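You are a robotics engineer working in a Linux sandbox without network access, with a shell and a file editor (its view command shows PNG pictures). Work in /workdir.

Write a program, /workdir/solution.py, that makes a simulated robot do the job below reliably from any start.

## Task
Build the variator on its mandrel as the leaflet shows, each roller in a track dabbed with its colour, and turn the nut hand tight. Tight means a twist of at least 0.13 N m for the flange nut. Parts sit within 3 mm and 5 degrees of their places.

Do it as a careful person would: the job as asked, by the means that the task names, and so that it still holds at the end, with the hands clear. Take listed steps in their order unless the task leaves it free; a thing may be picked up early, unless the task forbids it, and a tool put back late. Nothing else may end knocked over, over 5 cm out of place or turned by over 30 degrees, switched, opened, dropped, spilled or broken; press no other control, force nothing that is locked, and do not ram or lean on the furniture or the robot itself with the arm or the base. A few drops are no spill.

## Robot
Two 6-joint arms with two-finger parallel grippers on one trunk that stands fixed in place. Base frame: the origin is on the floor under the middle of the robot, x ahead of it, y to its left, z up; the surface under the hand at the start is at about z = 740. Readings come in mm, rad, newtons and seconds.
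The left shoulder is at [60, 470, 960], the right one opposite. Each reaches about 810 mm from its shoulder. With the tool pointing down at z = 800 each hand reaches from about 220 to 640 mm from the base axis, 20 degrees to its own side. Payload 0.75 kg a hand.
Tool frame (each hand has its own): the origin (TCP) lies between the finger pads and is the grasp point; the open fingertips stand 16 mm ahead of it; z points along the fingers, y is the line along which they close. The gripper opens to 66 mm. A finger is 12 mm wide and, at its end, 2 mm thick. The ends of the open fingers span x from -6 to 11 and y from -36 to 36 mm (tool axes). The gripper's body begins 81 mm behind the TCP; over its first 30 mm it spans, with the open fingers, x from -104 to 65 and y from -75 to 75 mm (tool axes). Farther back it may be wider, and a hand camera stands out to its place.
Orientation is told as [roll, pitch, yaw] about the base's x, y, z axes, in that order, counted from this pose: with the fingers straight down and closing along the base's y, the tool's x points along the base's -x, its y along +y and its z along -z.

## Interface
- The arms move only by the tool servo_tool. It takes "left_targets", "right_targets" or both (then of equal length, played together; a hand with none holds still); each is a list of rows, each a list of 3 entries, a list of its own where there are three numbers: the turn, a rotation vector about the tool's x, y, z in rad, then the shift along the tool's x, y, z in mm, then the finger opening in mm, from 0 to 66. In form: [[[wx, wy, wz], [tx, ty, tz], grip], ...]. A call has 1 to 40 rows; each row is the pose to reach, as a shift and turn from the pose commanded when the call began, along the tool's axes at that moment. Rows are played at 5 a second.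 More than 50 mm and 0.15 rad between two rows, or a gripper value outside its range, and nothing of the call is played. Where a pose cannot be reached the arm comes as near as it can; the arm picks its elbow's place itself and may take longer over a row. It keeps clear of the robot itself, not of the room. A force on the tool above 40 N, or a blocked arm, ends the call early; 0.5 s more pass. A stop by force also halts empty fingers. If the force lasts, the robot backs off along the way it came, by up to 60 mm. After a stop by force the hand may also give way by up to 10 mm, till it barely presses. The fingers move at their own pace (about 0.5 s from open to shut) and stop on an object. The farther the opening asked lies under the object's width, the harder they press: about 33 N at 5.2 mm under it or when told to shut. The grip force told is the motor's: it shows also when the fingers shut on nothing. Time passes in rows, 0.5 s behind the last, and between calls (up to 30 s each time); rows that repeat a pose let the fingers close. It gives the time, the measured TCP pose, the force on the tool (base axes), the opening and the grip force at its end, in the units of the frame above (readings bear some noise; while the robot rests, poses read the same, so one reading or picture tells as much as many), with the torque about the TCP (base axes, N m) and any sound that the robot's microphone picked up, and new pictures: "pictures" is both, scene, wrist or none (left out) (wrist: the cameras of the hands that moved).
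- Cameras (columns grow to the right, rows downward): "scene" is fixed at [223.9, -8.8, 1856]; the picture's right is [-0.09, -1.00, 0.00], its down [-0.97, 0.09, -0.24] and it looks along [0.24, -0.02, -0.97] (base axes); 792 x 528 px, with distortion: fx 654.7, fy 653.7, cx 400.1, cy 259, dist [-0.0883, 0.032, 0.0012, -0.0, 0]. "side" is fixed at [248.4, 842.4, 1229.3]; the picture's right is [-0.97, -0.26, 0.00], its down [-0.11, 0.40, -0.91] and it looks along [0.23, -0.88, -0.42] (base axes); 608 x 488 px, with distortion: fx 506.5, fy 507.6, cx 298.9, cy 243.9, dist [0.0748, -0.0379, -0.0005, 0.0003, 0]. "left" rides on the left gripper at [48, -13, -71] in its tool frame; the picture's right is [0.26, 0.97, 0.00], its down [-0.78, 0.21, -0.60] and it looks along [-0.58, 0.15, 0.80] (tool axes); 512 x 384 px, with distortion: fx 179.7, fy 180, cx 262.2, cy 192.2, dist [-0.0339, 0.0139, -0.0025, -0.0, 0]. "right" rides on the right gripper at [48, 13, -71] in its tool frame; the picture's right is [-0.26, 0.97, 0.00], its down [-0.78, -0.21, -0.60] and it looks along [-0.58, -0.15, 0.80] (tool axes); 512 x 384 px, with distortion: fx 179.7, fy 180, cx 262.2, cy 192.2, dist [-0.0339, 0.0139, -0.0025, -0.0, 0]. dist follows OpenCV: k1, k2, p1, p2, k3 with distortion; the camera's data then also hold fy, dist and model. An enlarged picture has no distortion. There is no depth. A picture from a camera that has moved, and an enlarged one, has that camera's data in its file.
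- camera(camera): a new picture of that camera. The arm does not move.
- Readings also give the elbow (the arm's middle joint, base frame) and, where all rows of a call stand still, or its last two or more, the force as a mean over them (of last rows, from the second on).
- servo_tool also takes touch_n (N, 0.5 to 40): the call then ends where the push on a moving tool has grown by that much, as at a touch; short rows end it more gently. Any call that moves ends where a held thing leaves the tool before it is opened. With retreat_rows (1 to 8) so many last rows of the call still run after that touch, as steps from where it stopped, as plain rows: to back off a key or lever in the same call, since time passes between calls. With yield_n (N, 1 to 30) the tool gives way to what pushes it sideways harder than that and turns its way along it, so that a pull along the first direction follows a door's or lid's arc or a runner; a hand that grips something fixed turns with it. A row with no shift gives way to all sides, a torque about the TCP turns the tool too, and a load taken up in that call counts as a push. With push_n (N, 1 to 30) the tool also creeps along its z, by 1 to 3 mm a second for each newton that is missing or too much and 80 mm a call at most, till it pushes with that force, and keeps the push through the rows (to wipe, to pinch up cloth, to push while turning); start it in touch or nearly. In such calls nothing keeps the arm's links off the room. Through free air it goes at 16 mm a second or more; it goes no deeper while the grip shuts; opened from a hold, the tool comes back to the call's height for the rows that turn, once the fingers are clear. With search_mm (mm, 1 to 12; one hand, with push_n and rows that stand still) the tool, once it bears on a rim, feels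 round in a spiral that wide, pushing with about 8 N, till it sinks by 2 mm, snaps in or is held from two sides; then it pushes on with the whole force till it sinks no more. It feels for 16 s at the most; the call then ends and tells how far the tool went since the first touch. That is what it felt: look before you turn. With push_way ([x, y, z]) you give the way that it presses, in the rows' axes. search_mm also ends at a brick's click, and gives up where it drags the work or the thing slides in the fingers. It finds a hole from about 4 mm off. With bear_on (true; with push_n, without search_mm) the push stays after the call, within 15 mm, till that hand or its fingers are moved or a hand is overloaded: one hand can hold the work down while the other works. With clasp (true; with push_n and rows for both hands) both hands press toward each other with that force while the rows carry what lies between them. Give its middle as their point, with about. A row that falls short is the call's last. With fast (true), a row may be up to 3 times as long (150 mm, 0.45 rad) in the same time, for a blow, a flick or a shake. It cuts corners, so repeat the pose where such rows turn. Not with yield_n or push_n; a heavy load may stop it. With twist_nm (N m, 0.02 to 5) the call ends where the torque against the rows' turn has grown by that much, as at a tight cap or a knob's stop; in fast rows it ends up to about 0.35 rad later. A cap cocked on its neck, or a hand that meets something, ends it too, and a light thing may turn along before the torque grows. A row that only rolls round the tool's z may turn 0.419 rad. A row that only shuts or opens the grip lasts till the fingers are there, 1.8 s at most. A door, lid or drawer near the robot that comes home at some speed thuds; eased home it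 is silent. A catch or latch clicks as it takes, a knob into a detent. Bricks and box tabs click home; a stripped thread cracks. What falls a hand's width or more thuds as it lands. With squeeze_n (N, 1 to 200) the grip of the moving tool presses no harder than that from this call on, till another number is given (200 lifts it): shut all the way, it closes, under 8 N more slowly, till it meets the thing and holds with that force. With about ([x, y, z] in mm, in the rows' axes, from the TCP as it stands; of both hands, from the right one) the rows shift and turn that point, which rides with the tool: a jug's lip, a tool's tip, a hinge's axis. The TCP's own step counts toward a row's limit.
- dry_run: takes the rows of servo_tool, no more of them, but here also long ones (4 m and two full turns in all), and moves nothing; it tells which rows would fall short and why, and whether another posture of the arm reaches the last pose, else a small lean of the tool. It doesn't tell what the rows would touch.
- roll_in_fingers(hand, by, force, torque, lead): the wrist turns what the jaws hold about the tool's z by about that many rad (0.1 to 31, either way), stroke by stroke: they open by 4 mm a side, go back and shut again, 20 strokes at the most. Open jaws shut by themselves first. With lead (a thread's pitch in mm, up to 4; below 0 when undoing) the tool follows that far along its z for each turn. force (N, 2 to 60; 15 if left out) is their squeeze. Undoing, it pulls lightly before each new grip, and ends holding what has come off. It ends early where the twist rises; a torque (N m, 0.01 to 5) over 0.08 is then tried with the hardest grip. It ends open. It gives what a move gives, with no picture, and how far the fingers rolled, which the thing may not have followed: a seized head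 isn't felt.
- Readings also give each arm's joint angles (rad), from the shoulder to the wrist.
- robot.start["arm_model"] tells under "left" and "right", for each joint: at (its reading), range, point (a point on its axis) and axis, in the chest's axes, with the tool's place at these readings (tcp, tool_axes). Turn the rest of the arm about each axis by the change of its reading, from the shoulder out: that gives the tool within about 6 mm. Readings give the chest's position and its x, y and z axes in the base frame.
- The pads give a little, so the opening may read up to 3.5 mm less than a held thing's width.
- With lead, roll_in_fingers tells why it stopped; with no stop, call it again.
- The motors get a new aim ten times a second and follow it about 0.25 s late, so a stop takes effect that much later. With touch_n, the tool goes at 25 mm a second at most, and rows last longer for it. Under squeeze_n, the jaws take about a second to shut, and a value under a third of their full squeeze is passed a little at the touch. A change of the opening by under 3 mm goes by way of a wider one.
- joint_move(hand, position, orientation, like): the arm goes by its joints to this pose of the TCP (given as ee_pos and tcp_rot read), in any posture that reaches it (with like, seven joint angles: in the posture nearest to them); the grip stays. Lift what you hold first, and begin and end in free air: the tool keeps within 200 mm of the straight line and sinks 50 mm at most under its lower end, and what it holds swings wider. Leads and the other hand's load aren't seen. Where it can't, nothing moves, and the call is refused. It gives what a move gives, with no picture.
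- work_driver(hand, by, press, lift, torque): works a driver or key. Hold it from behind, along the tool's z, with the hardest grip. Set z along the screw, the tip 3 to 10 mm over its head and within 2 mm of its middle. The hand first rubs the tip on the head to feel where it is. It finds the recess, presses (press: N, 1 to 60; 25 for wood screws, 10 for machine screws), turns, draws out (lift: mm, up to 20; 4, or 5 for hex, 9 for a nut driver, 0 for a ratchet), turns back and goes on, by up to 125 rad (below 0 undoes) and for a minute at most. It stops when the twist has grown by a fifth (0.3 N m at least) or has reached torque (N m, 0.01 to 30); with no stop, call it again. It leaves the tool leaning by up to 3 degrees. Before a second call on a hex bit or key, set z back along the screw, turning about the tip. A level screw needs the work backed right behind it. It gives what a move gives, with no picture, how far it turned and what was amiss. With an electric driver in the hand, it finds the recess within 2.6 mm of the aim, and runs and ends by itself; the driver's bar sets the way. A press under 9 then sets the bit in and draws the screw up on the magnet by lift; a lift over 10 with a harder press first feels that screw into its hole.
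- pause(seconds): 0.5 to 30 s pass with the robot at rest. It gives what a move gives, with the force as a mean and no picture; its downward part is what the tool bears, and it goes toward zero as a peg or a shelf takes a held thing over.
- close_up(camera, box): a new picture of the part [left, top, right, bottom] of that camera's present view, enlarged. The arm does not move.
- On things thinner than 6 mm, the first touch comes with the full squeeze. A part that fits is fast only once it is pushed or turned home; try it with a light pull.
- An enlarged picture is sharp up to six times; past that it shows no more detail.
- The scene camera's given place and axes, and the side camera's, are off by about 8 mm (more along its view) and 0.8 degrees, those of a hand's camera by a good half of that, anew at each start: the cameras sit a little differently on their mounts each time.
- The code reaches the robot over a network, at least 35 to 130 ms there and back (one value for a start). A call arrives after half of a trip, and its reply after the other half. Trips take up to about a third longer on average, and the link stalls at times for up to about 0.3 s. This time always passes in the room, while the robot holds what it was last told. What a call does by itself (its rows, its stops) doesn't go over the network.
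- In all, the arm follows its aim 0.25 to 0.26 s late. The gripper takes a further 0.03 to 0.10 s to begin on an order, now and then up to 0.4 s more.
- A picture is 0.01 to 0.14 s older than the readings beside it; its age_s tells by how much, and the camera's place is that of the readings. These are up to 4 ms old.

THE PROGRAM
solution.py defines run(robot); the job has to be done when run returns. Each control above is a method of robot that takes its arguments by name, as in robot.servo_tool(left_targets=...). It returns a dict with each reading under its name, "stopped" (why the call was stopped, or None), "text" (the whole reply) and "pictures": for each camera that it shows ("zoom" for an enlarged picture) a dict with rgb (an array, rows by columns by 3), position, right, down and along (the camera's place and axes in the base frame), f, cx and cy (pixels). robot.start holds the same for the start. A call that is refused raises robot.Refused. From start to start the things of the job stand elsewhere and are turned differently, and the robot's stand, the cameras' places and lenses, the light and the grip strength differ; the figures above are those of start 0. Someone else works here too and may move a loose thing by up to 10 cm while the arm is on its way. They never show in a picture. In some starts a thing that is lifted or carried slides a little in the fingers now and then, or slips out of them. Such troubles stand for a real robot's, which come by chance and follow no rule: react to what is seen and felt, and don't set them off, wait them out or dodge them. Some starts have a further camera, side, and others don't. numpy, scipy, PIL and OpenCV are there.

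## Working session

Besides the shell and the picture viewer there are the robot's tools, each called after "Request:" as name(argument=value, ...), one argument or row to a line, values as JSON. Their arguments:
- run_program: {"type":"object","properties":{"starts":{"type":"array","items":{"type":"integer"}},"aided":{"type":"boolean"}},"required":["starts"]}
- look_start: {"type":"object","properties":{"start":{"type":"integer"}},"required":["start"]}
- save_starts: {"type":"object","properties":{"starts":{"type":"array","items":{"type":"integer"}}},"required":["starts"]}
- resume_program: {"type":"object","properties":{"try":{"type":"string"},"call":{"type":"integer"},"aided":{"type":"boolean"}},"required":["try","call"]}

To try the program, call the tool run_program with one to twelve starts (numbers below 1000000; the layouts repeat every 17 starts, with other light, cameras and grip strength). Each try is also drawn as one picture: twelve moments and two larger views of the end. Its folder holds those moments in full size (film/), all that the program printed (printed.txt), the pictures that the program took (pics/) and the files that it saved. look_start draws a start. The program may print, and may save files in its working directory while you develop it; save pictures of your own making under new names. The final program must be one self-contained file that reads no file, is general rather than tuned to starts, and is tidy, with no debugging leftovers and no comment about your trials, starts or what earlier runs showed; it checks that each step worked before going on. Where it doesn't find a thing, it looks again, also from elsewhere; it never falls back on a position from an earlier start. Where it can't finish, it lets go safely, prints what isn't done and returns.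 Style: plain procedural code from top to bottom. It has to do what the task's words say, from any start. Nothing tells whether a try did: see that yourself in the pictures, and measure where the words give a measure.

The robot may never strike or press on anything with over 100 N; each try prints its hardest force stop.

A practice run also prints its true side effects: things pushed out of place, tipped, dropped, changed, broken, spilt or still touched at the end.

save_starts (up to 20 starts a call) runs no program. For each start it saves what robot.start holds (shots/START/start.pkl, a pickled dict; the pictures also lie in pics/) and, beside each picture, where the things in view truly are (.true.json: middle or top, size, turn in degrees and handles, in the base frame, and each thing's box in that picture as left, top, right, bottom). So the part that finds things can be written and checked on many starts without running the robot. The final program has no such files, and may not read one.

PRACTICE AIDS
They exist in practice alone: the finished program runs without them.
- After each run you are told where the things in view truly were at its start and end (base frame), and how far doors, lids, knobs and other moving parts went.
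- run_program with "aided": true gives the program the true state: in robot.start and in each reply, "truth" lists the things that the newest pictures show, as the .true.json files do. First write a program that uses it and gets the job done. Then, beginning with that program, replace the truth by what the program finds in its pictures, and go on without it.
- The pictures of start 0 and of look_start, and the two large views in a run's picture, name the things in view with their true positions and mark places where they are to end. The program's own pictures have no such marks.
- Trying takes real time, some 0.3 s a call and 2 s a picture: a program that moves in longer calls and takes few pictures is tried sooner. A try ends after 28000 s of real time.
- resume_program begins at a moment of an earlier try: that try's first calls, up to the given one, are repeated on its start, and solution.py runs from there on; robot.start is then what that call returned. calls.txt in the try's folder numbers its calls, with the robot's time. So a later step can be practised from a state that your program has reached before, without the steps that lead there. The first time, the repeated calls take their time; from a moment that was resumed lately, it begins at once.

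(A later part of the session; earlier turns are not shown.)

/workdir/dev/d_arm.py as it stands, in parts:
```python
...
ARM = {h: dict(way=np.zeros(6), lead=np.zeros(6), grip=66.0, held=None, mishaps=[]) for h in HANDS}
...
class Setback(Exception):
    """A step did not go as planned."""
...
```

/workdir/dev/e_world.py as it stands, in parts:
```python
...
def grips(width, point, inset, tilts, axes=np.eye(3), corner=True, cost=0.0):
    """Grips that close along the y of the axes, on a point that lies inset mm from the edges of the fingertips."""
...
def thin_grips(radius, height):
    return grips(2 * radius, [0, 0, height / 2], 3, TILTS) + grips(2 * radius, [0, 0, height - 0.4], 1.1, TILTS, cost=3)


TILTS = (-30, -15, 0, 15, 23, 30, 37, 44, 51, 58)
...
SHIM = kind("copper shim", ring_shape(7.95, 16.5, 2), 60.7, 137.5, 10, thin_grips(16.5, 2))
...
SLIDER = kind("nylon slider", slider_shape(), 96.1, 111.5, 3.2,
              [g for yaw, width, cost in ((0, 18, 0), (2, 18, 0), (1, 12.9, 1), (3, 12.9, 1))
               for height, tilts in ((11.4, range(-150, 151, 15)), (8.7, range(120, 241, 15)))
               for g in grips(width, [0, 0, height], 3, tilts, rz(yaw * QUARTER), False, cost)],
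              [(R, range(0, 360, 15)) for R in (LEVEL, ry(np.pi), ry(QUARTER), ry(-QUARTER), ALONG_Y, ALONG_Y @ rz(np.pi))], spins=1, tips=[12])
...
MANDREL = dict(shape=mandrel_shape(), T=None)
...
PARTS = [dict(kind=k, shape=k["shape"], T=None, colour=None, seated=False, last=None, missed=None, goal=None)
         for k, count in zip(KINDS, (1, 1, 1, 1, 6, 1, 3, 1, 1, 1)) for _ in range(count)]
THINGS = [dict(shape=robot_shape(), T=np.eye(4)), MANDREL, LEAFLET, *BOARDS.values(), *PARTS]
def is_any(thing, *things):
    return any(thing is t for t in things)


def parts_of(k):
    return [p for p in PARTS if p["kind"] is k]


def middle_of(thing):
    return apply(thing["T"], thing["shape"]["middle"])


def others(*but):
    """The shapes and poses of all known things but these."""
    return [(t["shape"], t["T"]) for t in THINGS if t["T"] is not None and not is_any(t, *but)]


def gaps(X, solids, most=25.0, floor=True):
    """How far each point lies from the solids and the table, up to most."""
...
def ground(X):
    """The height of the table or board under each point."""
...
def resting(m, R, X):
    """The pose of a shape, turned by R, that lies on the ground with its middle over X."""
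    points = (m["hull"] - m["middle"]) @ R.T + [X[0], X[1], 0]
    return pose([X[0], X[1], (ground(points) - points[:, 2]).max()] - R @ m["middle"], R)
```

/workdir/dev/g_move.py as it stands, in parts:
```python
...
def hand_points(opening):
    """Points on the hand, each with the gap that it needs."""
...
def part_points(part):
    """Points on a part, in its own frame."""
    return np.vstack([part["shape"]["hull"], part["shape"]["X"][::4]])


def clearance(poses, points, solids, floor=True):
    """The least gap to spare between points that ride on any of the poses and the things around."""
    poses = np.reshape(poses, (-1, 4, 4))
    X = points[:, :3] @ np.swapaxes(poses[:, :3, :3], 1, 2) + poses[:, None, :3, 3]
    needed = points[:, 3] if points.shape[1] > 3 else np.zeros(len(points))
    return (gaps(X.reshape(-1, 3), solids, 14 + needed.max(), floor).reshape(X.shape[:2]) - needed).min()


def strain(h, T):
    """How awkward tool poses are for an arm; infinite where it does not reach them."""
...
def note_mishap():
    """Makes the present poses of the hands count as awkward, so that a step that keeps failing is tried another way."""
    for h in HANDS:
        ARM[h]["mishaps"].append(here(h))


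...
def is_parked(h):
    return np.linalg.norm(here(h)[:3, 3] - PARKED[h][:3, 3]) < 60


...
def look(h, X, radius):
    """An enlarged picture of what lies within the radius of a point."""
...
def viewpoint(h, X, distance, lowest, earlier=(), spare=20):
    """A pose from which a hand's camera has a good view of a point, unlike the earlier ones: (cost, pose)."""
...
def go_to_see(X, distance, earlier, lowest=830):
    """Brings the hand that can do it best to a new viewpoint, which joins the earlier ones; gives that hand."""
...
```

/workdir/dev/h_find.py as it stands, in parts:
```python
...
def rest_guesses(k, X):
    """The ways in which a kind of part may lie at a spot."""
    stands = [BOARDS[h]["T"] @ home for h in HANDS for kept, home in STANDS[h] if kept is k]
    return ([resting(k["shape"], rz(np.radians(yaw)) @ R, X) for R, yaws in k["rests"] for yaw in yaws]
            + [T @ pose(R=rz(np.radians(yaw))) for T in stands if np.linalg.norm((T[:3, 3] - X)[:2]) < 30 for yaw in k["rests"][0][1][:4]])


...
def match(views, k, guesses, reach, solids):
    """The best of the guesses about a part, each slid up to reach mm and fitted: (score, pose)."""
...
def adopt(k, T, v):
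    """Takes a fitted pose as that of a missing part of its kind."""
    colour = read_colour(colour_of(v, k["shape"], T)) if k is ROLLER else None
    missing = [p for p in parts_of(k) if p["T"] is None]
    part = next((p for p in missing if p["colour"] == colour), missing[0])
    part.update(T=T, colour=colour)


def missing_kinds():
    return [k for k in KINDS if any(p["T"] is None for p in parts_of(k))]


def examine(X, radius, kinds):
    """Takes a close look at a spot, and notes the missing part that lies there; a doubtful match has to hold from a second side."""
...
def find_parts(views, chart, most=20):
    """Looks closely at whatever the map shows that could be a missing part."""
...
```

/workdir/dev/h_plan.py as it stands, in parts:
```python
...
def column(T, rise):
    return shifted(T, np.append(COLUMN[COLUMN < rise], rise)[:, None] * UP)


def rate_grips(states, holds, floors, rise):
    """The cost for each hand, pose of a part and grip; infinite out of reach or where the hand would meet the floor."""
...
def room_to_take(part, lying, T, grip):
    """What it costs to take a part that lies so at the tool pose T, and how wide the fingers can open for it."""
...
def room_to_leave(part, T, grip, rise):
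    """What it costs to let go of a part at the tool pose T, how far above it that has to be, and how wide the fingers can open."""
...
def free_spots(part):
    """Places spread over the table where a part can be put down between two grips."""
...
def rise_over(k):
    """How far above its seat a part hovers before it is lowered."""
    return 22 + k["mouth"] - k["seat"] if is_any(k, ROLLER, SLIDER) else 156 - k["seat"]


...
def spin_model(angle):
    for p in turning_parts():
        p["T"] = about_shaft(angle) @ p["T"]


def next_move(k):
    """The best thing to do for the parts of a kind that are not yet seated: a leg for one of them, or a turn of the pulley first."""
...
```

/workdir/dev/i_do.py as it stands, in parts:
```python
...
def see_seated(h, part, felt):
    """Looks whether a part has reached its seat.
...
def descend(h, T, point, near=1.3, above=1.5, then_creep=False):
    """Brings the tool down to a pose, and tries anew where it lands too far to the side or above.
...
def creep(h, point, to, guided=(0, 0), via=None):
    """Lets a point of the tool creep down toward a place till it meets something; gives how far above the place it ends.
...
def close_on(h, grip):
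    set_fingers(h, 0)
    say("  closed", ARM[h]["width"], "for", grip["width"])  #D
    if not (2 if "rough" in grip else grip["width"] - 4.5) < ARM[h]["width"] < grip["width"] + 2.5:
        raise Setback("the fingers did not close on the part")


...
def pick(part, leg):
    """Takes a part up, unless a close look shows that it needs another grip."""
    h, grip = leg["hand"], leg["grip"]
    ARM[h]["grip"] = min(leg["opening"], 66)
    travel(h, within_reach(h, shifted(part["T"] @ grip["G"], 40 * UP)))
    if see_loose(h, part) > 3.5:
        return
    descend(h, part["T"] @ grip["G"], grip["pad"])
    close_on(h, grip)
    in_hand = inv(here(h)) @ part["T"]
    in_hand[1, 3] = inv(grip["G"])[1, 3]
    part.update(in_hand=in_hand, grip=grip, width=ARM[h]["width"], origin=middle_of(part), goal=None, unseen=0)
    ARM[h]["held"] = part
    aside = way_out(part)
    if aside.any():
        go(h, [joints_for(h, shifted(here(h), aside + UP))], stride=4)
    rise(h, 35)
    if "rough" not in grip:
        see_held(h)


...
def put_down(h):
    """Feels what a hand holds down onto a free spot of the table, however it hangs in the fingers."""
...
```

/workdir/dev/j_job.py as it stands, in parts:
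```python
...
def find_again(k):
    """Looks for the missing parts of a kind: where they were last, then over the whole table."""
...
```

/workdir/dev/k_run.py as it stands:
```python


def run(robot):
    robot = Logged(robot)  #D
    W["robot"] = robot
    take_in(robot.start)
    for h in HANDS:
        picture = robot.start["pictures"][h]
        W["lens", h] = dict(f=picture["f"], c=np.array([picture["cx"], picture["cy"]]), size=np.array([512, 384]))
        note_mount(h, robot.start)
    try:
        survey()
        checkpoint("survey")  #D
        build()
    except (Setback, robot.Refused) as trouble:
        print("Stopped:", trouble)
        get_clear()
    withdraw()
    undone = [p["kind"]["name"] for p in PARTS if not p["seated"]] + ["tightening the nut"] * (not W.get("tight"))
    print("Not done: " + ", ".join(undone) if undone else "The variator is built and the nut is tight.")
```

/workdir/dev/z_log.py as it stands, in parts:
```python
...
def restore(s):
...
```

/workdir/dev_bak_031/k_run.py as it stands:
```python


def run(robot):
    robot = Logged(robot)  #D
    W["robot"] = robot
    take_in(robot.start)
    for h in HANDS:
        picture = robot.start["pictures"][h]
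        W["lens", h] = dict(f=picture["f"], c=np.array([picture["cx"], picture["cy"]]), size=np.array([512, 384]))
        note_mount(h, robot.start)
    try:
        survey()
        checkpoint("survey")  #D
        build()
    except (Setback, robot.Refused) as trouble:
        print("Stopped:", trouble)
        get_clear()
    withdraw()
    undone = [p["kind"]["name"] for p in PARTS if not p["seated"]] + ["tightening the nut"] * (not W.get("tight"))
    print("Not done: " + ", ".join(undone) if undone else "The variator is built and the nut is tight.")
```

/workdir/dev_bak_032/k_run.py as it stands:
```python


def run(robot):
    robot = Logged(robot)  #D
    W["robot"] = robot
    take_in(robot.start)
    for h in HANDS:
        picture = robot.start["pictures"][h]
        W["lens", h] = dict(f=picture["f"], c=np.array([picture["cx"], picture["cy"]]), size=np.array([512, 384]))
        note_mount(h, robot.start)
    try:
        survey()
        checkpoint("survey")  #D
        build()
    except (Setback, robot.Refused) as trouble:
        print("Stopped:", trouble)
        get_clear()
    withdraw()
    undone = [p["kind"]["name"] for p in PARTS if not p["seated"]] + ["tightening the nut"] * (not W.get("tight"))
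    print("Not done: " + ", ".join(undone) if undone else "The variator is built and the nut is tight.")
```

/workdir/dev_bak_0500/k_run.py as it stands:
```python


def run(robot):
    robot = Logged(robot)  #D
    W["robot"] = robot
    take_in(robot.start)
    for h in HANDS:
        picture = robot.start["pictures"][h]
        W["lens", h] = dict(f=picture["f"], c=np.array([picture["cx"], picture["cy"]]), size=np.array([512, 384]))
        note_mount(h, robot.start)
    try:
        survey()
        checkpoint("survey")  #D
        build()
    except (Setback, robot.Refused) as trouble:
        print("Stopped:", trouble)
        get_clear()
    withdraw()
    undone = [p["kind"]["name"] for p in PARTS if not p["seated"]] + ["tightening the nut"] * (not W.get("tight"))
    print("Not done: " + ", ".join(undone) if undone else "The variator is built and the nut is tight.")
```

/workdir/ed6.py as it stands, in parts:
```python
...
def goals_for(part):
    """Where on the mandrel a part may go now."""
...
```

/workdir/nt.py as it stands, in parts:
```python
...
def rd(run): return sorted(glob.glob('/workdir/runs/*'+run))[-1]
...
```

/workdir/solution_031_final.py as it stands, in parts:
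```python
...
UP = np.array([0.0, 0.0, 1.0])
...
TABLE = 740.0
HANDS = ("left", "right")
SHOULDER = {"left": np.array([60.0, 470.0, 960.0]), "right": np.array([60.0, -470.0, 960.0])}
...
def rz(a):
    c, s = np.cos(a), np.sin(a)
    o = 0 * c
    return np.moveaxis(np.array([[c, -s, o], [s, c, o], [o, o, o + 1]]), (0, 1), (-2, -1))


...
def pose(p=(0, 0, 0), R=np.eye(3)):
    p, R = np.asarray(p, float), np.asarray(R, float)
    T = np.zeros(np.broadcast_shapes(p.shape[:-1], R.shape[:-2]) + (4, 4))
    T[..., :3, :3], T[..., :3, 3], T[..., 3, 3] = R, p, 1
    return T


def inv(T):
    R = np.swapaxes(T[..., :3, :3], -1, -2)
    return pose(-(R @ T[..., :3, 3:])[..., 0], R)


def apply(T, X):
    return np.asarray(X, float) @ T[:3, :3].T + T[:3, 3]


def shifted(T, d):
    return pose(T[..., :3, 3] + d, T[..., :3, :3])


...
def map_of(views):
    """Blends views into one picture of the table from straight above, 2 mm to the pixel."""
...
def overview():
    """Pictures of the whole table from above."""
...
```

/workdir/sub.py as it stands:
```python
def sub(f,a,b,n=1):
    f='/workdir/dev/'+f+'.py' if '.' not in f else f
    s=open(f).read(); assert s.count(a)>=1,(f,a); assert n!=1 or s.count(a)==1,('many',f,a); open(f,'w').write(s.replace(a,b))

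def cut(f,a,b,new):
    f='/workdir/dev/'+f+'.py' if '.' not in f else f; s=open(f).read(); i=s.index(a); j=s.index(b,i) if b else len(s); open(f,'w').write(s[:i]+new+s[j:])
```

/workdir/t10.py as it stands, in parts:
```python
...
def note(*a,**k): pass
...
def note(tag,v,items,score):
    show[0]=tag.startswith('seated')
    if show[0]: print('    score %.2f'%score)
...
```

```bash
cd /workdir; python3 - <<'E'
from sub import sub
sub('h_plan','for _ in range(600):','for _ in range(2000):')
E
cat > p3.py <<'E'
from nt import *
import random
rng=np.random.default_rng(int(sys.argv[1])); t0=time.time()
runs=[r for r in sorted(glob.glob('/workdir/runs/03[12]_start*')) if os.path.exists(r+'/trace.txt')]
cks={}
for r in runs:
    for l in open(r+'/trace.txt'):
        w=l.split()
        if len(w)>3 and w[2]=='MOVE' and 'None' not in l: cks.setdefault(w[3]+w[4][:2]*(w[3] in('ramp','red')),[]).append((r,int(w[0])))
names=list(cks)
while time.time()-t0<float(sys.argv[2]):
    name=names[rng.integers(len(names))]; r,c=cks[name][rng.integers(len(cks[name]))]
    f=r+'/ck%04d.pkl'%c
    if not os.path.exists(f): continue
    restore(pickle.load(open(f,'rb')))
    k=next(p['kind'] for p in PARTS if not p['seated'])
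    if k['leans']: continue
    wait=[p for p in parts_of(k) if not p['seated'] and p['T'] is not None]; p=wait[0]
    for q in wait[1:]: q['T']=None
    for _ in range(200):
        a=rng.random(); X=middle_of(p)*a+(1-a)*MANDREL['T'][:3,3]+rng.normal(0,30,3)
        R=rz(rng.random()*6.28)@k['rests'][rng.integers(len(k['rests']))][0]
        T=resting(p['shape'],R,X); H=apply(T,p['shape']['hull'])
        if gaps(apply(T,part_points(p)),others(p),floor=False).min()>-0.1 and np.ptp(ground(H))==0 and gaps(X*[1,1,0]+(TABLE+np.array([12,20,30,45,60])[:,None])*UP,others(p),floor=False).min()>0: break
    else: continue
    p['T']=T; t=time.process_time(); m=next_move(k)
    kindof='FAIL' if m['cost']==np.inf else 'turn' if 'turn' in m else ('clear '+m['part']['kind']['name'] if m['part'] is not p else 'fetch') if 'rough' in m['grip'] else 'legs%d'%len(m['legs'])
    near=min((gaps(apply(T,p['shape']['hull']),[(t_['shape'],t_['T'])],60,False).min(),n) for n,t_ in enumerate(THINGS) if t_['T'] is not None and t_ is not p and not (3<=n<=4))
    print(r[-3:],c,k['name'],kindof,'%.0f'%m['cost'],np.round(middle_of(p)),np.round(T[2,:3]),'toM',np.round(apply(inv(MANDREL['T']),middle_of(p))[:2]),'near %.0f'%near[0],THINGS[near[1]].get('kind',{}).get('name',near[1]),'reach',[int(np.linalg.norm((middle_of(p)-SHOULDER[h])[:2])) for h in HANDS],'%.0fs'%(time.process_time()-t),flush=True)
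E
(OMP_NUM_THREADS=1 python3 p3.py 1 240 > /tmp/p3a.txt 2>&1 &) ; OMP_NUM_THREADS=1 python3 p3.py 2 240 > /tmp/p3b.txt 2>&1; sleep 15; cat /tmp/p3[ab].txt | wc -l; cat /tmp/p3[ab].txt | grep -o "legs[0-9]\|FAIL\|fetch\|clear\|turn" | sort | uniq -c; cat /tmp/p3[ab].txt | grep -v "legs\|turn" | cut -c1-170 | head -60
```

```text
900
     25 FAIL
      1 clear
     88 fetch
    557 legs1
    150 legs2
     46 legs3
     33 turn
128 87 copper shim fetch 3 [588. 217. 741.] [0. 0. 1.] toM [-88.   3.] near 1 1 reach [585, 866] 2s
113 87 copper shim FAIL inf [456. 130. 741.] [0. 0. 1.] toM [-29.  68.] near 1 1 reach [522, 719] 1s
129 720 flange nut fetch 1 [410. 219. 750.] [-1.  0. -0.] toM [17. 93.] near 15 1 reach [430, 772] 0s
123 725 flange nut FAIL inf [686.  73. 746.] [0. 0. 1.] toM [160. -12.] near 9 2 reach [741, 828] 0s
104 574 washer FAIL inf [467.  -6. 741.] [0. 0. 1.] toM [-77. -46.] near 1 1 reach [626, 617] 2s
128 87 copper shim fetch 3 [540. 230. 741.] [0. 0. 1.] toM [-125.  -30.] near 34 1 reach [536, 849] 1s
106 456 roller fetch 2 [569. -69. 747.] [0. 0. 1.] toM [  37. -149.] near 4 ramp plate reach [741, 647] 1s
128 87 copper shim fetch 3 [555. 245. 741.] [0. 0. 1.] toM [-130.  -10.] near 39 1 reach [543, 869] 2s
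133 83 copper shim fetch 3 [524. 132. 741.] [0. 0. 1.] toM [-30.  87.] near 5 1 reach [573, 759] 1s
130 691 washer FAIL inf [532. -10. 741.] [0. 0. 1.] toM [ 86. -44.] near 0 1 reach [673, 659] 2s
111 1296 nylon slider fetch 0 [464.  96. 746.] [-1.  0.  0.] toM [ -54. -166.] near 60 0 reach [550, 695] 1s
119 95 copper shim fetch 3 [495. 113. 741.] [0. 0. 1.] toM [14. 97.] near 15 1 reach [563, 727] 2s
112 676 washer FAIL inf [351.  64. 741.] [0. 0. 1.] toM [-29. -67.] near 1 1 reach [499, 608] 2s
111 1359 nylon slider fetch 0 [498. 100. 746.] [1. 0. 0.] toM [ -38. -135.] near 60 0 reach [573, 718] 1s
102 95 copper shim fetch 3 [422. 224. 750.] [0. 0. 1.] toM [  4. 230.] near 33 red ring reach [437, 782] 3s
102 95 copper shim fetch 3 [462. 108. 741.] [0. 0. 1.] toM [-18. 109.] near 27 1 reach [540, 703] 2s
128 346 roller fetch 12 [579.  25. 749.] [0. 1. 0.] toM [  68. -109.] near 1 ramp plate reach [683, 716] 1s
111 85 copper shim fetch 3 [524. 239. 741.] [0. 0. 1.] toM [-142.  -38.] near 32 sliding pulley face reach [517, 847] 2s
123 83 copper shim FAIL inf [486. 151. 741.] [0. 0. 1.] toM [-36.  76.] near 1 1 reach [532, 753] 2s
111 1446 nylon slider fetch 2 [541.  59. 749.] [ 0. -1.  0.] toM [  19. -122.] near 50 1 reach [632, 714] 1s
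102 120 boss fetch 1 [519. 129. 752.] [0. 1. 0.] toM [42. 99.] near 13 1 reach [572, 754] 1s
130 716 washer FAIL inf [443. -11. 741.] [0. 0. 1.] toM [  0. -72.] near 0 1 reach [614, 597] 3s
123 555 nylon slider fetch 2 [549. -48. 746.] [-1.  0.  0.] toM [  17. -126.] near 53 1 reach [712, 645] 0s
119 595 nylon slider fetch 1 [464. -40. 746.] [1. 0. 0.] toM [-88. -22.] near 5 1 reach [650, 589] 1s
124 495 nylon slider fetch 1 [ 590. -140.  746.] [1. 0. 0.] toM [205.  56.] near 60 0 reach [807, 623] 1s
105 797 nylon slider fetch 2 [397.  52. 746.] [-1.  0.  0.] toM [ 19. -78.] near 4 1 reach [536, 621] 1s
129 573 nylon slider fetch 2 [555. -41. 748.] [0. 0. 1.] toM [ 186. -151.] near 60 0 reach [711, 654] 1s
126 85 copper shim fetch 3 [393. 267. 750.] [0. 0. 1.] toM [221. 146.] near 19 red ring reach [389, 808] 4s
131 578 washer FAIL inf [413.  60. 741.] [0. 0. 1.] toM [ 81. -27.] near 1 1 reach [541, 636] 3s
114 393 nylon slider fetch 1 [291.   7. 746.] [-1.  0.  0.] toM [-35. -91.] near 18 1 reach [517, 530] 1s
109 83 copper shim fetch 3 [382. 379. 750.] [0. 0. 1.] toM [330. 175.] near 53 boss reach [334, 907] 3s
106 609 nylon slider fetch 4 [ 722. -190.  746.] [1. 0. 0.] toM [ 182. -277.] near 42 2 reach [934, 718] 0s
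123 725 flange nut FAIL inf [615.  87. 750.] [-1.  0. -0.] toM [89.  5.] near 5 1 reach [673, 786] 0s
105 184 roller fetch 0 [346. -25. 747.] [0. 0. 1.] toM [ -34. -151.] near 60 0 reach [571, 529] 3s
119 95 copper shim fetch 4 [514. 101. 741.] [0. 0. 1.] toM [24. 77.] near 1 1 reach [585, 729] 2s
133 83 copper shim fetch 3 [550. 141. 741.] [0. 0. 1.] toM [-2. 91.] near 10 1 reach [590, 783] 1s
103 137 copper shim fetch 3 [488. 413. 750.] [0. 0. 1.] toM [-270. -161.] near 60 0 reach [431, 981] 3s
131 442 nylon slider fetch 1 [425. 126. 746.] [-1.  0.  0.] toM [86. 40.] near 1 1 reach [501, 698] 0s
113 730 flange nut fetch 0 [384. 156. 750.] [-1.  0. -0.] toM [-106.   70.] near 21 1 reach [451, 704] 0s
119 95 copper shim fetch 3 [491. 111. 741.] [0. 0. 1.] toM [ 9. 97.] near 16 1 reach [560, 723] 2s
111 1145 nylon slider fetch 1 [516.  74. 749.] [ 0. -1.  0.] toM [  -7. -134.] near 59 1 reach [604, 710] 1s
116 83 copper shim fetch 3 [506. 205. 750.] [0. 0. 1.] toM [-35. 163.] near 41 red ring reach [518, 809] 3s
116 83 copper shim fetch 3 [494. 143. 741.] [0. 0. 1.] toM [-57. 104.] near 22 1 reach [543, 751] 1s
133 83 copper shim fetch 3 [516. 160. 741.] [0. 0. 1.] toM [-33. 115.] near 34 1 reach [551, 777] 2s
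123 725 flange nut fetch 7 [664. 115. 746.] [0. 0. 1.] toM [140.  31.] near 31 2 reach [700, 841] 0s
119 706 flange nut fetch 0 [460. 109. 750.] [-1.  0. -0.] toM [-19. 110.] near 35 1 reach [538, 703] 0s
111 1222 nylon slider fetch 1 [531.  68. 749.] [ 0. -1.  0.] toM [   6. -125.] near 50 1 reach [619, 715] 1s
128 875 washer FAIL inf [577. 107. 741.] [0. 0. 1.] toM [ -1. -66.] near 1 1 reach [632, 774] 1s
123 725 flange nut FAIL inf [646.  72. 746.] [-0.  0. -1.] toM [120. -12.] near 33 1 reach [708, 797] 0s
120 156 copper shim fetch 3 [560. 184. 741.] [0. 0. 1.] toM [39. 94.] near 11 boss reach [576, 822] 1s
119 95 copper shim fetch 3 [401. 308. 750.] [0. 0. 1.] toM [ 27. 313.] near 55 flange nut reach [377, 849] 3s
133 679 nylon slider fetch 4 [610. -34. 746.] [-1.  0.  0.] toM [ 27. -92.] near 17 1 reach [745, 701] 0s
102 95 copper shim fetch 3 [473. 203. 750.] [0. 0. 1.] toM [ 38. 187.] near 45 sliding pulley face reach [491, 789] 3s
123 725 flange nut fetch 1 [565. 156. 750.] [-1.  0. -0.] toM [43. 77.] near 1 1 reach [594, 804] 0s
120 156 copper shim FAIL inf [685. 234. 741.] [0. 0. 1.] toM [ 86. -32.] near 1 1 reach [668, 941] 1s
109 83 copper shim clear sliding pulley face 0 [498. 150. 741.] [0. 0. 1.] toM [123.  23.] near 1 sliding pulley face reach [542, 759] 1s
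109 706 nylon slider fetch 0 [464. -63. 746.] [1. 0. 0.] toM [-93.  21.] near 9 1 reach [668, 573] 1s
128 87 copper shim fetch 3 [543. 191. 741.] [0. 0. 1.] toM [-91. -49.] near 1 1 reach [558, 818] 2s
122 576 nylon slider fetch 1 [376. 223. 749.] [ 0. -1.  0.] toM [ 9. 95.] near 23 1 reach [401, 762] 1s
111 1412 nylon slider fetch 1 [516. 111. 749.] [0. 1. 0.] toM [ -38. -114.] near 43 1 reach [580, 738] 1s
```

```bash
cd /workdir
cat > /tmp/a.py <<'E'
import sys; sys.path.insert(0,'/workdir')
import nt, dv
from nt import *
for r,c,X in (('103',137,[488,413,0]),('102',95,[422,224,0]),('128',87,[540,230,0])):
    restore(pickle.load(open(rd('start'+r)+'/ck%04d.pkl'%c,'rb')))
    p=parts_of(SHIM)[0]; p['T']=resting(p['shape'],np.eye(3),np.array(X,float))
    print(r,p['T'][:3,3],MANDREL['T'][:3,3],[int(np.linalg.norm((MANDREL['T'][:3,3]-SHOULDER[h])[:2])) for h in HANDS])
    goal=goals_for(p)[0]
    for g in SHIM['grips'][::24]:
        tilt=np.degrees(np.arctan2(g['G'][2,0],-g['G'][2,2]))
        hs=[dict(g,G=S@g['G']) for S in SHIM['same']]
        take=rate_grips(p['T'][None],hs,np.array([TABLE]),40)[0,0]; leave=rate_grips(goal[None],hs,np.array([TABLE]),rise_over(SHIM))[0,0]
        a,b=take.argmin(),leave.argmin()
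        print('  %4.0f c%d take %.1f %s  leave %.1f %s'%(tilt,g['cost'],take[a],room_to_take(p,p['T'],p['T']@hs[a]['G'],hs[a]),leave[b],room_to_leave(p,goal@hs[b]['G'],hs[b],rise_over(SHIM))))
E
python3 /tmp/a.py
```

```text
103 [488. 413. 749.] [655.48 146.67 739.97] [677, 857]
    30 c0 take 0.8 (inf, None)  leave 4.4 (0.3, {'lift': 1, 'release': 41.0})
    15 c0 take 0.2 (inf, None)  leave inf (0.3, {'lift': 1, 'release': 41.0})
     0 c0 take 0.0 (inf, None)  leave inf (0.0, {'lift': 0, 'release': 41.0})
   -15 c0 take 0.5 (inf, None)  leave inf (0.3, {'lift': 1, 'release': 41.0})
   -23 c0 take 0.9 (inf, None)  leave inf (0.3, {'lift': 1, 'release': 41.0})
   -30 c0 take 1.4 (inf, None)  leave 4.6 (0.3, {'lift': 1, 'release': 41.0})
   -37 c0 take 1.9 (inf, None)  leave 1.7 (0.3, {'lift': 1, 'release': 41.0})
   -44 c0 take 2.4 (inf, None)  leave 2.4 (0.3, {'lift': 1, 'release': 41.0})
   -51 c0 take 3.0 (inf, None)  leave 3.0 (0.3, {'lift': 1, 'release': 41.0})
   -58 c0 take 3.6 (inf, None)  leave 4.1 (0.3, {'lift': 1, 'release': 41.0})
    30 c3 take 0.8 (inf, None)  leave 4.8 (0.0, {'lift': 0, 'release': 41.0})
    15 c3 take 0.2 (np.int64(0), 45.0)  leave inf (0.0, {'lift': 0, 'release': 41.0})
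     0 c3 take 0.0 (np.int64(0), 45.0)  leave inf (0.0, {'lift': 0, 'release': 41.0})
   -15 c3 take 0.5 (np.int64(0), 45.0)  leave inf (0.0, {'lift': 0, 'release': 41.0})
   -23 c3 take 0.9 (inf, None)  leave inf (0.0, {'lift': 0, 'release': 41.0})
   -30 c3 take 1.4 (inf, None)  leave 5.1 (0.0, {'lift': 0, 'release': 41.0})
   -37 c3 take 1.9 (inf, None)  leave 1.8 (0.0, {'lift': 0, 'release': 41.0})
   -44 c3 take 2.4 (inf, None)  leave 2.5 (0.0, {'lift': 0, 'release': 41.0})
   -51 c3 take 3.0 (inf, None)  leave 3.0 (0.0, {'lift': 0, 'release': 41.0})
   -58 c3 take 3.6 (inf, None)  leave 4.1 (0.0, {'lift': 0, 'release': 41.0})
102 [422. 224. 749.] [530.8   21.83 740.02] [650, 680]
    30 c0 take 0.8 (inf, None)  leave 1.9 (0.3, {'lift': 1, 'release': 41.0})
    15 c0 take 0.2 (inf, None)  leave inf (0.3, {'lift': 1, 'release': 41.0})
     0 c0 take 0.0 (inf, None)  leave inf (0.0, {'lift': 0, 'release': 41.0})
   -15 c0 take 0.5 (inf, None)  leave inf (0.3, {'lift': 1, 'release': 41.0})
   -23 c0 take 0.9 (inf, None)  leave 4.5 (0.3, {'lift': 1, 'release': 41.0})
   -30 c0 take 1.4 (inf, None)  leave 1.3 (0.3, {'lift': 1, 'release': 41.0})
   -37 c0 take 1.9 (inf, None)  leave 1.4 (0.3, {'lift': 1, 'release': 41.0})
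   -44 c0 take 2.4 (inf, None)  leave 2.2 (0.3, {'lift': 1, 'release': 41.0})
   -51 c0 take 2.9 (inf, None)  leave 2.9 (0.3, {'lift': 1, 'release': 41.0})
   -58 c0 take 3.6 (inf, None)  leave 3.8 (0.3, {'lift': 1, 'release': 41.0})
    30 c3 take 0.8 (inf, None)  leave 2.0 (0.0, {'lift': 0, 'release': 41.0})
    15 c3 take 0.2 (np.int64(0), 45.0)  leave inf (0.0, {'lift': 0, 'release': 41.0})
     0 c3 take 0.0 (np.int64(0), 45.0)  leave inf (0.0, {'lift': 0, 'release': 41.0})
   -15 c3 take 0.5 (np.int64(0), 45.0)  leave inf (0.0, {'lift': 0, 'release': 41.0})
   -23 c3 take 0.9 (inf, None)  leave 5.1 (0.0, {'lift': 0, 'release': 41.0})
   -30 c3 take 1.4 (inf, None)  leave 1.4 (0.0, {'lift': 0, 'release': 41.0})
   -37 c3 take 1.9 (inf, None)  leave 1.5 (0.0, {'lift': 0, 'release': 41.0})
   -44 c3 take 2.4 (inf, None)  leave 2.2 (0.0, {'lift': 0, 'release': 41.0})
   -51 c3 take 2.9 (inf, None)  leave 2.9 (0.0, {'lift': 0, 'release': 41.0})
   -58 c3 take 3.6 (inf, None)  leave 3.8 (0.0, {'lift': 0, 'release': 41.0})
128 [540. 230. 740.] [633.58 141.02 739.99] [661, 838]
    30 c0 take inf (inf, None)  leave 2.6 (0.3, {'lift': 1, 'release': 41.0})
    15 c0 take inf (inf, None)  leave inf (0.3, {'lift': 1, 'release': 41.0})
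     0 c0 take inf (inf, None)  leave inf (0.0, {'lift': 0, 'release': 41.0})
   -15 c0 take inf (inf, None)  leave inf (0.3, {'lift': 1, 'release': 41.0})
   -23 c0 take inf (inf, None)  leave inf (0.3, {'lift': 1, 'release': 41.0})
   -30 c0 take inf (inf, None)  leave 2.1 (0.3, {'lift': 1, 'release': 41.0})
   -37 c0 take inf (inf, None)  leave 1.5 (0.3, {'lift': 1, 'release': 41.0})
   -44 c0 take inf (inf, None)  leave 2.1 (0.3, {'lift': 1, 'release': 41.0})
   -51 c0 take inf (inf, None)  leave 2.9 (0.3, {'lift': 1, 'release': 41.0})
   -58 c0 take inf (inf, None)  leave 3.9 (0.3, {'lift': 1, 'release': 41.0})
    30 c3 take 1.1 (inf, None)  leave 2.7 (0.0, {'lift': 0, 'release': 41.0})
    15 c3 take 0.4 (np.int64(0), 45.0)  leave inf (0.0, {'lift': 0, 'release': 41.0})
     0 c3 take 0.0 (np.int64(0), 45.0)  leave inf (0.0, {'lift': 0, 'release': 41.0})
   -15 c3 take 0.2 (np.int64(0), 45.0)  leave inf (0.0, {'lift': 0, 'release': 41.0})
   -23 c3 take 0.7 (inf, None)  leave inf (0.0, {'lift': 0, 'release': 41.0})
   -30 c3 take 1.2 (inf, None)  leave 2.2 (0.0, {'lift': 0, 'release': 41.0})
   -37 c3 take 1.8 (inf, None)  leave 1.4 (0.0, {'lift': 0, 'release': 41.0})
   -44 c3 take 2.3 (inf, None)  leave 2.1 (0.0, {'lift': 0, 'release': 41.0})
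   -51 c3 take 3.1 (inf, None)  leave 2.9 (0.0, {'lift': 0, 'release': 41.0})
   -58 c3 take inf (inf, None)  leave 3.8 (0.0, {'lift': 0, 'release': 41.0})
```

```bash
cd /workdir; python3 - <<'E'
from sub import sub
sub('e_world','''    return grips(2 * radius, [0, 0, height / 2], 3, TILTS) + grips(2 * radius, [0, 0, height - 0.4], 1.1, TILTS, cost=3)
''','''    """Grips for a flat ring on its peg, and grips with the very tips for one that lies on the table."""
    return grips(2 * radius, [0, 0, height / 2], 3, TILTS) + grips(2 * radius, [0, 0, 1.3], 0.7, TILTS, cost=3)
''')
sub('i_do','''    descend(h, part["T"] @ grip["G"], grip["pad"])
    close_on(h, grip)
    in_hand =''','''    descend(h, part["T"] @ grip["G"], grip["pad"])
    pad = apply(part["T"] @ grip["G"], grip["pad"])
    if pad[2] < ground(pad[None])[0] + 2:
        creep(h, grip["pad"], pad)
    close_on(h, grip)
    in_hand =''')
s=open('/workdir/p3.py').read()
i=s.index("    p['T']=T; t=time.process_time()")
s=s[:i]+'''    if gaps(apply(T,p['shape']['hull'])*[1,1,0]+(TABLE+9)*UP,[(MANDREL['shape'],MANDREL['T'])],floor=False).min()<-1: continue
    p['T']=T; t=time.process_time(); steps=[]; X0=middle_of(p)
    near=min((gaps(apply(T,p['shape']['hull']),[(t_['shape'],t_['T'])],60,False).min(),n) for n,t_ in enumerate(THINGS) if t_['T'] is not None and t_ is not p and not (3<=n<=4))
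    while True:
        m=next_move(k)
        if m['cost']==np.inf: steps.append('FAIL'); break
        if 'turn' in m: steps.append('turn'); spin_model(m['turn'])
        elif 'rough' in m['grip']:
            q=m['part']; steps.append('fetch' if q is p else 'clear'); h=m['hand']; R0=(q['T']@m['grip']['G'])[:3,:3]
            o=[(strain(h,column(pose(X+15*UP,rz(a)@R0),60)).max(),a,X) for X in free_spots(q) for a in np.arange(12)*np.pi/6]
            _,a,X=min(o,key=lambda x:x[0]); q['T']=resting(q['shape'],rz(a)@q['T'][:3,:3],X)
        else: steps.append('legs%d'%len(m['legs'])); break
        if len(steps)>4: steps.append('LOOP'); break
    print(r[-3:],c,k['name'],'-'.join(steps),'%.0f'%m['cost'],np.round(X0),np.round(T[2,:3]),'toM',np.round(apply(inv(MANDREL['T']),X0)[:2]),'near %.0f'%near[0],THINGS[near[1]].get('kind',{}).get('name',near[1]),'reach',[int(np.linalg.norm((X0-SHOULDER[h])[:2])) for h in HANDS],'M',[int(np.linalg.norm((MANDREL['T'][:3,3]-SHOULDER[h])[:2])) for h in HANDS],'%.0fs'%(time.process_time()-t),flush=True)
'''
s=s.replace("if os.path.exists(r+'/trace.txt')]","if os.path.exists(r+'/trace.txt') and r[-3:] not in ('111','103','126')]")
open('/workdir/p3.py','w').write(s)
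E
(OMP_NUM_THREADS=1 python3 p3.py 1 200 > /tmp/p3a.txt 2>&1 &) ; OMP_NUM_THREADS=1 python3 p3.py 2 200 > /tmp/p3b.txt 2>&1; sleep 15; cat /tmp/p3[ab].txt | wc -l; cat /tmp/p3[ab].txt | grep -oE "[a-zA-Z-]*(legs[0-9]|FAIL|LOOP)" | sort | uniq -c; cat /tmp/p3[ab].txt | grep "FAIL\|LOOP\|Error" | cut -c1-190 | head -40
```

```text
708
      6 FAIL
      1 clear-legs1
      1 fetch-fetch-fetch-fetch-fetch-LOOP
      7 fetch-legs1
      5 fetch-legs2
      2 fetch-legs3
      2 fetch-turn-legs1
      3 fetch-turn-legs2
    506 legs1
    116 legs2
     39 legs3
      9 turn-legs1
      9 turn-legs2
      2 turn-legs3
117 689 washer FAIL inf [546.  48. 741.] [0. 0. 1.] toM [58. 84.] near 7 1 reach [643, 710] M [542, 702] 1s
106 717 flange nut FAIL inf [701. 102. 746.] [-0.  0. -1.] toM [176.  15.] near 0 2 reach [738, 858] M [608, 718] 0s
112 619 nylon slider fetch-fetch-fetch-fetch-fetch-LOOP 1 [423.  40. 746.] [-1.  0.  0.] toM [ 45. -85.] near 9 1 reach [563, 625] M [472, 681] 3s
106 717 flange nut FAIL inf [637.  91. 746.] [-0.  0. -1.] toM [112.   7.] near 26 1 reach [690, 804] M [608, 718] 0s
106 717 flange nut FAIL inf [643.  83. 746.] [-0.  0. -1.] toM [118.  -0.] near 31 1 reach [699, 803] M [608, 718] 0s
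128 854 washer FAIL inf [629.   6. 741.] [0. 0. 1.] toM [111. -77.] near 24 1 reach [734, 741] M [660, 837] 0s
128 802 starter gear FAIL inf [669.  44. 744.] [0. 0. 1.] toM [101. -23.] near 6 1 reach [743, 796] M [660, 837] 0s
```

```bash
cd /workdir; cat > /tmp/a.py <<'E'
import sys; sys.path.insert(0,'/workdir')
import nt, dv
from nt import *
restore(pickle.load(open(rd('start112')+'/ck0619.pkl','rb')))
wait=[p for p in parts_of(SLIDER) if not p['seated']]; p=wait[0]; print(len(wait))
for q in wait[1:]: q['T']=None
print([np.round(T[:3,3]-MANDREL['T'][:3,3]) for T in goals_for(p)],free_spots(p))
X=free_spots(p)[0]
for n,(R,_) in enumerate(SLIDER['rests']):
  out=[]
  for yaw in range(0,360,45):
    p['T']=resting(p['shape'],rz(np.radians(yaw))@R,X); m=next_move(SLIDER)
    out.append('turn' if 'turn' in m else 'FETCH' if 'rough' in m['grip'] else 'legs%d c%.0f'%(len(m['legs']),m['cost']))
  print(n,R[2].round(),out)
E
python3 /tmp/a.py
```

```text
1
[array([37., 24., 96.])] [array([365.,   0., 740.]), array([455.,   0., 740.]), array([365., 255., 740.]), array([ 440., -165.,  749.]), array([440., 345., 749.]), array([ 425., -345.,  740.])]
0 [0. 0. 1.] ['legs1 c11', 'legs1 c11', 'legs1 c11', 'legs1 c11', 'legs1 c11', 'legs1 c11', 'legs1 c11', 'legs1 c11']
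1 [-0. -0. -1.] ['legs2 c32', 'legs3 c44', 'legs3 c43', 'legs3 c42', 'legs2 c33', 'legs3 c44', 'legs3 c43', 'legs3 c42']
2 [-1.  0.  0.] ['legs2 c30', 'legs2 c28', 'legs2 c29', 'legs2 c29', 'legs2 c25', 'legs2 c27', 'legs2 c26', 'legs2 c26']
3 [1. 0. 0.] ['legs1 c16', 'legs2 c27', 'legs2 c26', 'legs2 c26', 'legs2 c30', 'legs2 c28', 'legs2 c28', 'legs2 c28']
4 [0. 1. 0.] ['legs3 c39', 'legs3 c39', 'legs2 c26', 'legs2 c28', 'legs2 c27', 'legs2 c27', 'legs3 c41', 'legs3 c39']
5 [ 0. -1.  0.] ['legs3 c39', 'legs3 c39', 'legs2 c25', 'legs2 c28', 'legs2 c27', 'legs2 c27', 'legs3 c41', 'legs3 c39']
```

```bash
cd /workdir; python3 - <<'E'
from sub import sub,cut
sub('i_do','''    descend(h, part["T"] @ grip["G"], grip["pad"])
    pad = apply(part["T"] @ grip["G"], grip["pad"])
    if pad[2] < ground(pad[None])[0] + 2:
        creep(h, grip["pad"], pad)
    close_on(h, grip)
''','''    T = part["T"] @ grip["G"]
    descend(h, T, grip["pad"])
    if grip["pad"][2] > 14 and clearance(shifted(T, -2.5 * UP), hand_points(ARM[h]["width"]), others(part)) < 0:
        # A grip with the very tips holds only if these touch what the part lies on.
        creep(h, grip["pad"], apply(T, grip["pad"]))
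    close_on(h, grip)
''')
sub('j_job','''                put_down(h)
                find_again(part["kind"])
''','''                put_down(h)
                note_mishap()
                find_again(part["kind"])
''')
sub('h_find','''def pixels_per_mm(v, T):''','''def perch_guesses(k, X):
    """The ways in which a kind of part may lie on the mandrel, or on what is on it."""
    guesses, heights = [], np.arange(125.0, 0, -1)[:, None] * UP
    for spot in apply(pose(X * [1, 1, 0] + TABLE * UP, MANDREL["T"][:3, :3]), [(x, y, 0) for x in range(-60, 61, 30) for y in range(-52, 53, 26) if x or y]):
        top = heights[(gaps(spot + heights, others(), floor=False) < 0).argmax()]
        guesses += [shifted(T, top) for T in rest_guesses(k, spot)]
    return guesses


def pixels_per_mm(v, T):''')
cut('h_find','def examine(','def check_stands','''def examine(X, radius, kinds, perched=False):
    """Takes a close look at a spot, and notes the missing part that lies there; a doubtful match has to hold from a second side."""
    size, earlier = max(k["shape"]["radius"] for k in kinds), []
    if all(viewpoint(h, X, 150 + size, 830)[1] is None for h in HANDS):
        return
    v = look(go_to_see(X, 150 + size, earlier), X, radius + size + 5)
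    results = [(*match([v], k, perch_guesses(k, X), 20, others()), k) if perched else
               (*match([v], k, rest_guesses(k, X), radius + 0.4 * k["shape"]["radius"], others()), k) for k in kinds]
    score, T, k = max(results, key=lambda r: r[0])
    note("examine " + k["name"], v, [(k["shape"], T)], [r[0] for r in results], X=X, kinds=[k["name"] for k in kinds], radius=radius)  #D
    if 0.5 - 0.1 * perched < score < 0.7 + perched:
        X = apply(T, k["shape"]["middle"])
        second, guesses = look(go_to_see(X, 130 + size, earlier), X, k["shape"]["radius"] + 15), [T] + rest_guesses(k, X) * (not perched)
        both, T = match([second, v], k, guesses, 8, others())
        score, G = match([second], k, [T] + guesses[1:], 8, others())
        note("examine2 " + k["name"], second, [(k["shape"], T)], [both, score])  #D
        score, T = (both, T) if both > 0.55 else (score * (both > 0.35), G)
    if score > 0.52:
        adopt(k, T, v)


''')
cut('j_job','def find_again(','# ---------------------------------------------------------------- the job','''def find_again(k):
    """Looks for the missing parts of a kind: where they were last, on the work, and over the whole table."""
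    for part in [p for p in parts_of(k) if p["last"] is not None]:
        to_work = np.linalg.norm((part["last"] - MANDREL["T"][:3, 3])[:2])
        if part["T"] is None and part["goal"] is not None and to_work < 70:
            see_seated(HANDS[int(is_parked("left"))], part, False)
        if part["T"] is None and to_work > 60:
            examine(np.append(part["last"][:2], TABLE + 9), 45, [k])
        if part["T"] is None and to_work < 130:
            examine(apply(MANDREL["T"], [0, 0, 60]), 85, [k], True)
    if is_any(k, *missing_kinds()):
        views = overview()
        find_parts(views, map_of(views))
    if is_any(k, *missing_kinds()):
        raise Setback("the " + k["name"] + " was not found")


''')
E
cat build.py; cat dev/k_run.py | head -5; python3 - <<'E'
import json,glob
f=sorted(glob.glob('/workdir/shots/*/pics/*scene*.true.json'))[0]; d=json.load(open(f)); print(type(d)); print(json.dumps(d)[:700])
E
```

```text
import sys,os
F=['a_base','b_shape','c_fit','e_parts','e_world','d_arm','f_calib','g_move','g_survey','h_find','h_plan','i_do','j_job']
final='final' in sys.argv
s=''.join(open(f'/workdir/dev/{f}.py').read() for f in F+([] if final else ['z_log'])+['k_run'] if os.path.exists(f'/workdir/dev/{f}.py'))
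if final: s=''.join(l for l in s.splitlines(True) if not l.rstrip().endswith('#D'))
for a in sys.argv[1:]:
    if a.endswith('.py'): s+='\n\n'+open(a).read()
open('/workdir/solution.py','w').write(s)
compile(s,'solution.py','exec'); print(len(s.splitlines()),'lines')


def run(robot):
    robot = Logged(robot)  #D
    W["robot"] = robot
<class 'dict'>
{"time_s": 0.0, "things": [{"name": "variator mandrel", "centre": [533.0, 18.0, 809.0], "size": [150.0, 130.0, 138.0], "yaw": -151.0, "tilt": 0, "foot_top_z": [740.0, 877.0], "box": [315, 181, 423, 290]}, {"name": "copper shim", "centre": [374.0, 309.0, 758.0], "size": [33.0, 33.0, 2.0], "yaw": -86.0, "tilt": 0, "foot_top_z": [757.0, 759.0], "box": [195, 329, 215, 348]}, {"name": "pulley boss", "centre": [537.0, 346.0, 772.0], "size": [24.0, 24.0, 46.0], "yaw": 48.0, "tilt": 0, "foot_top_z": [749.0, 795.0], "box": [169, 235, 190, 256]}, {"name": "red restrictor ring", "centre": [384.0, 170.0, 759.0], "size": [33.0, 33.0, 4.0], "yaw": -86.0, "tilt": 0, "foot_top_z": [757.0, 761.0], "box": [27
```

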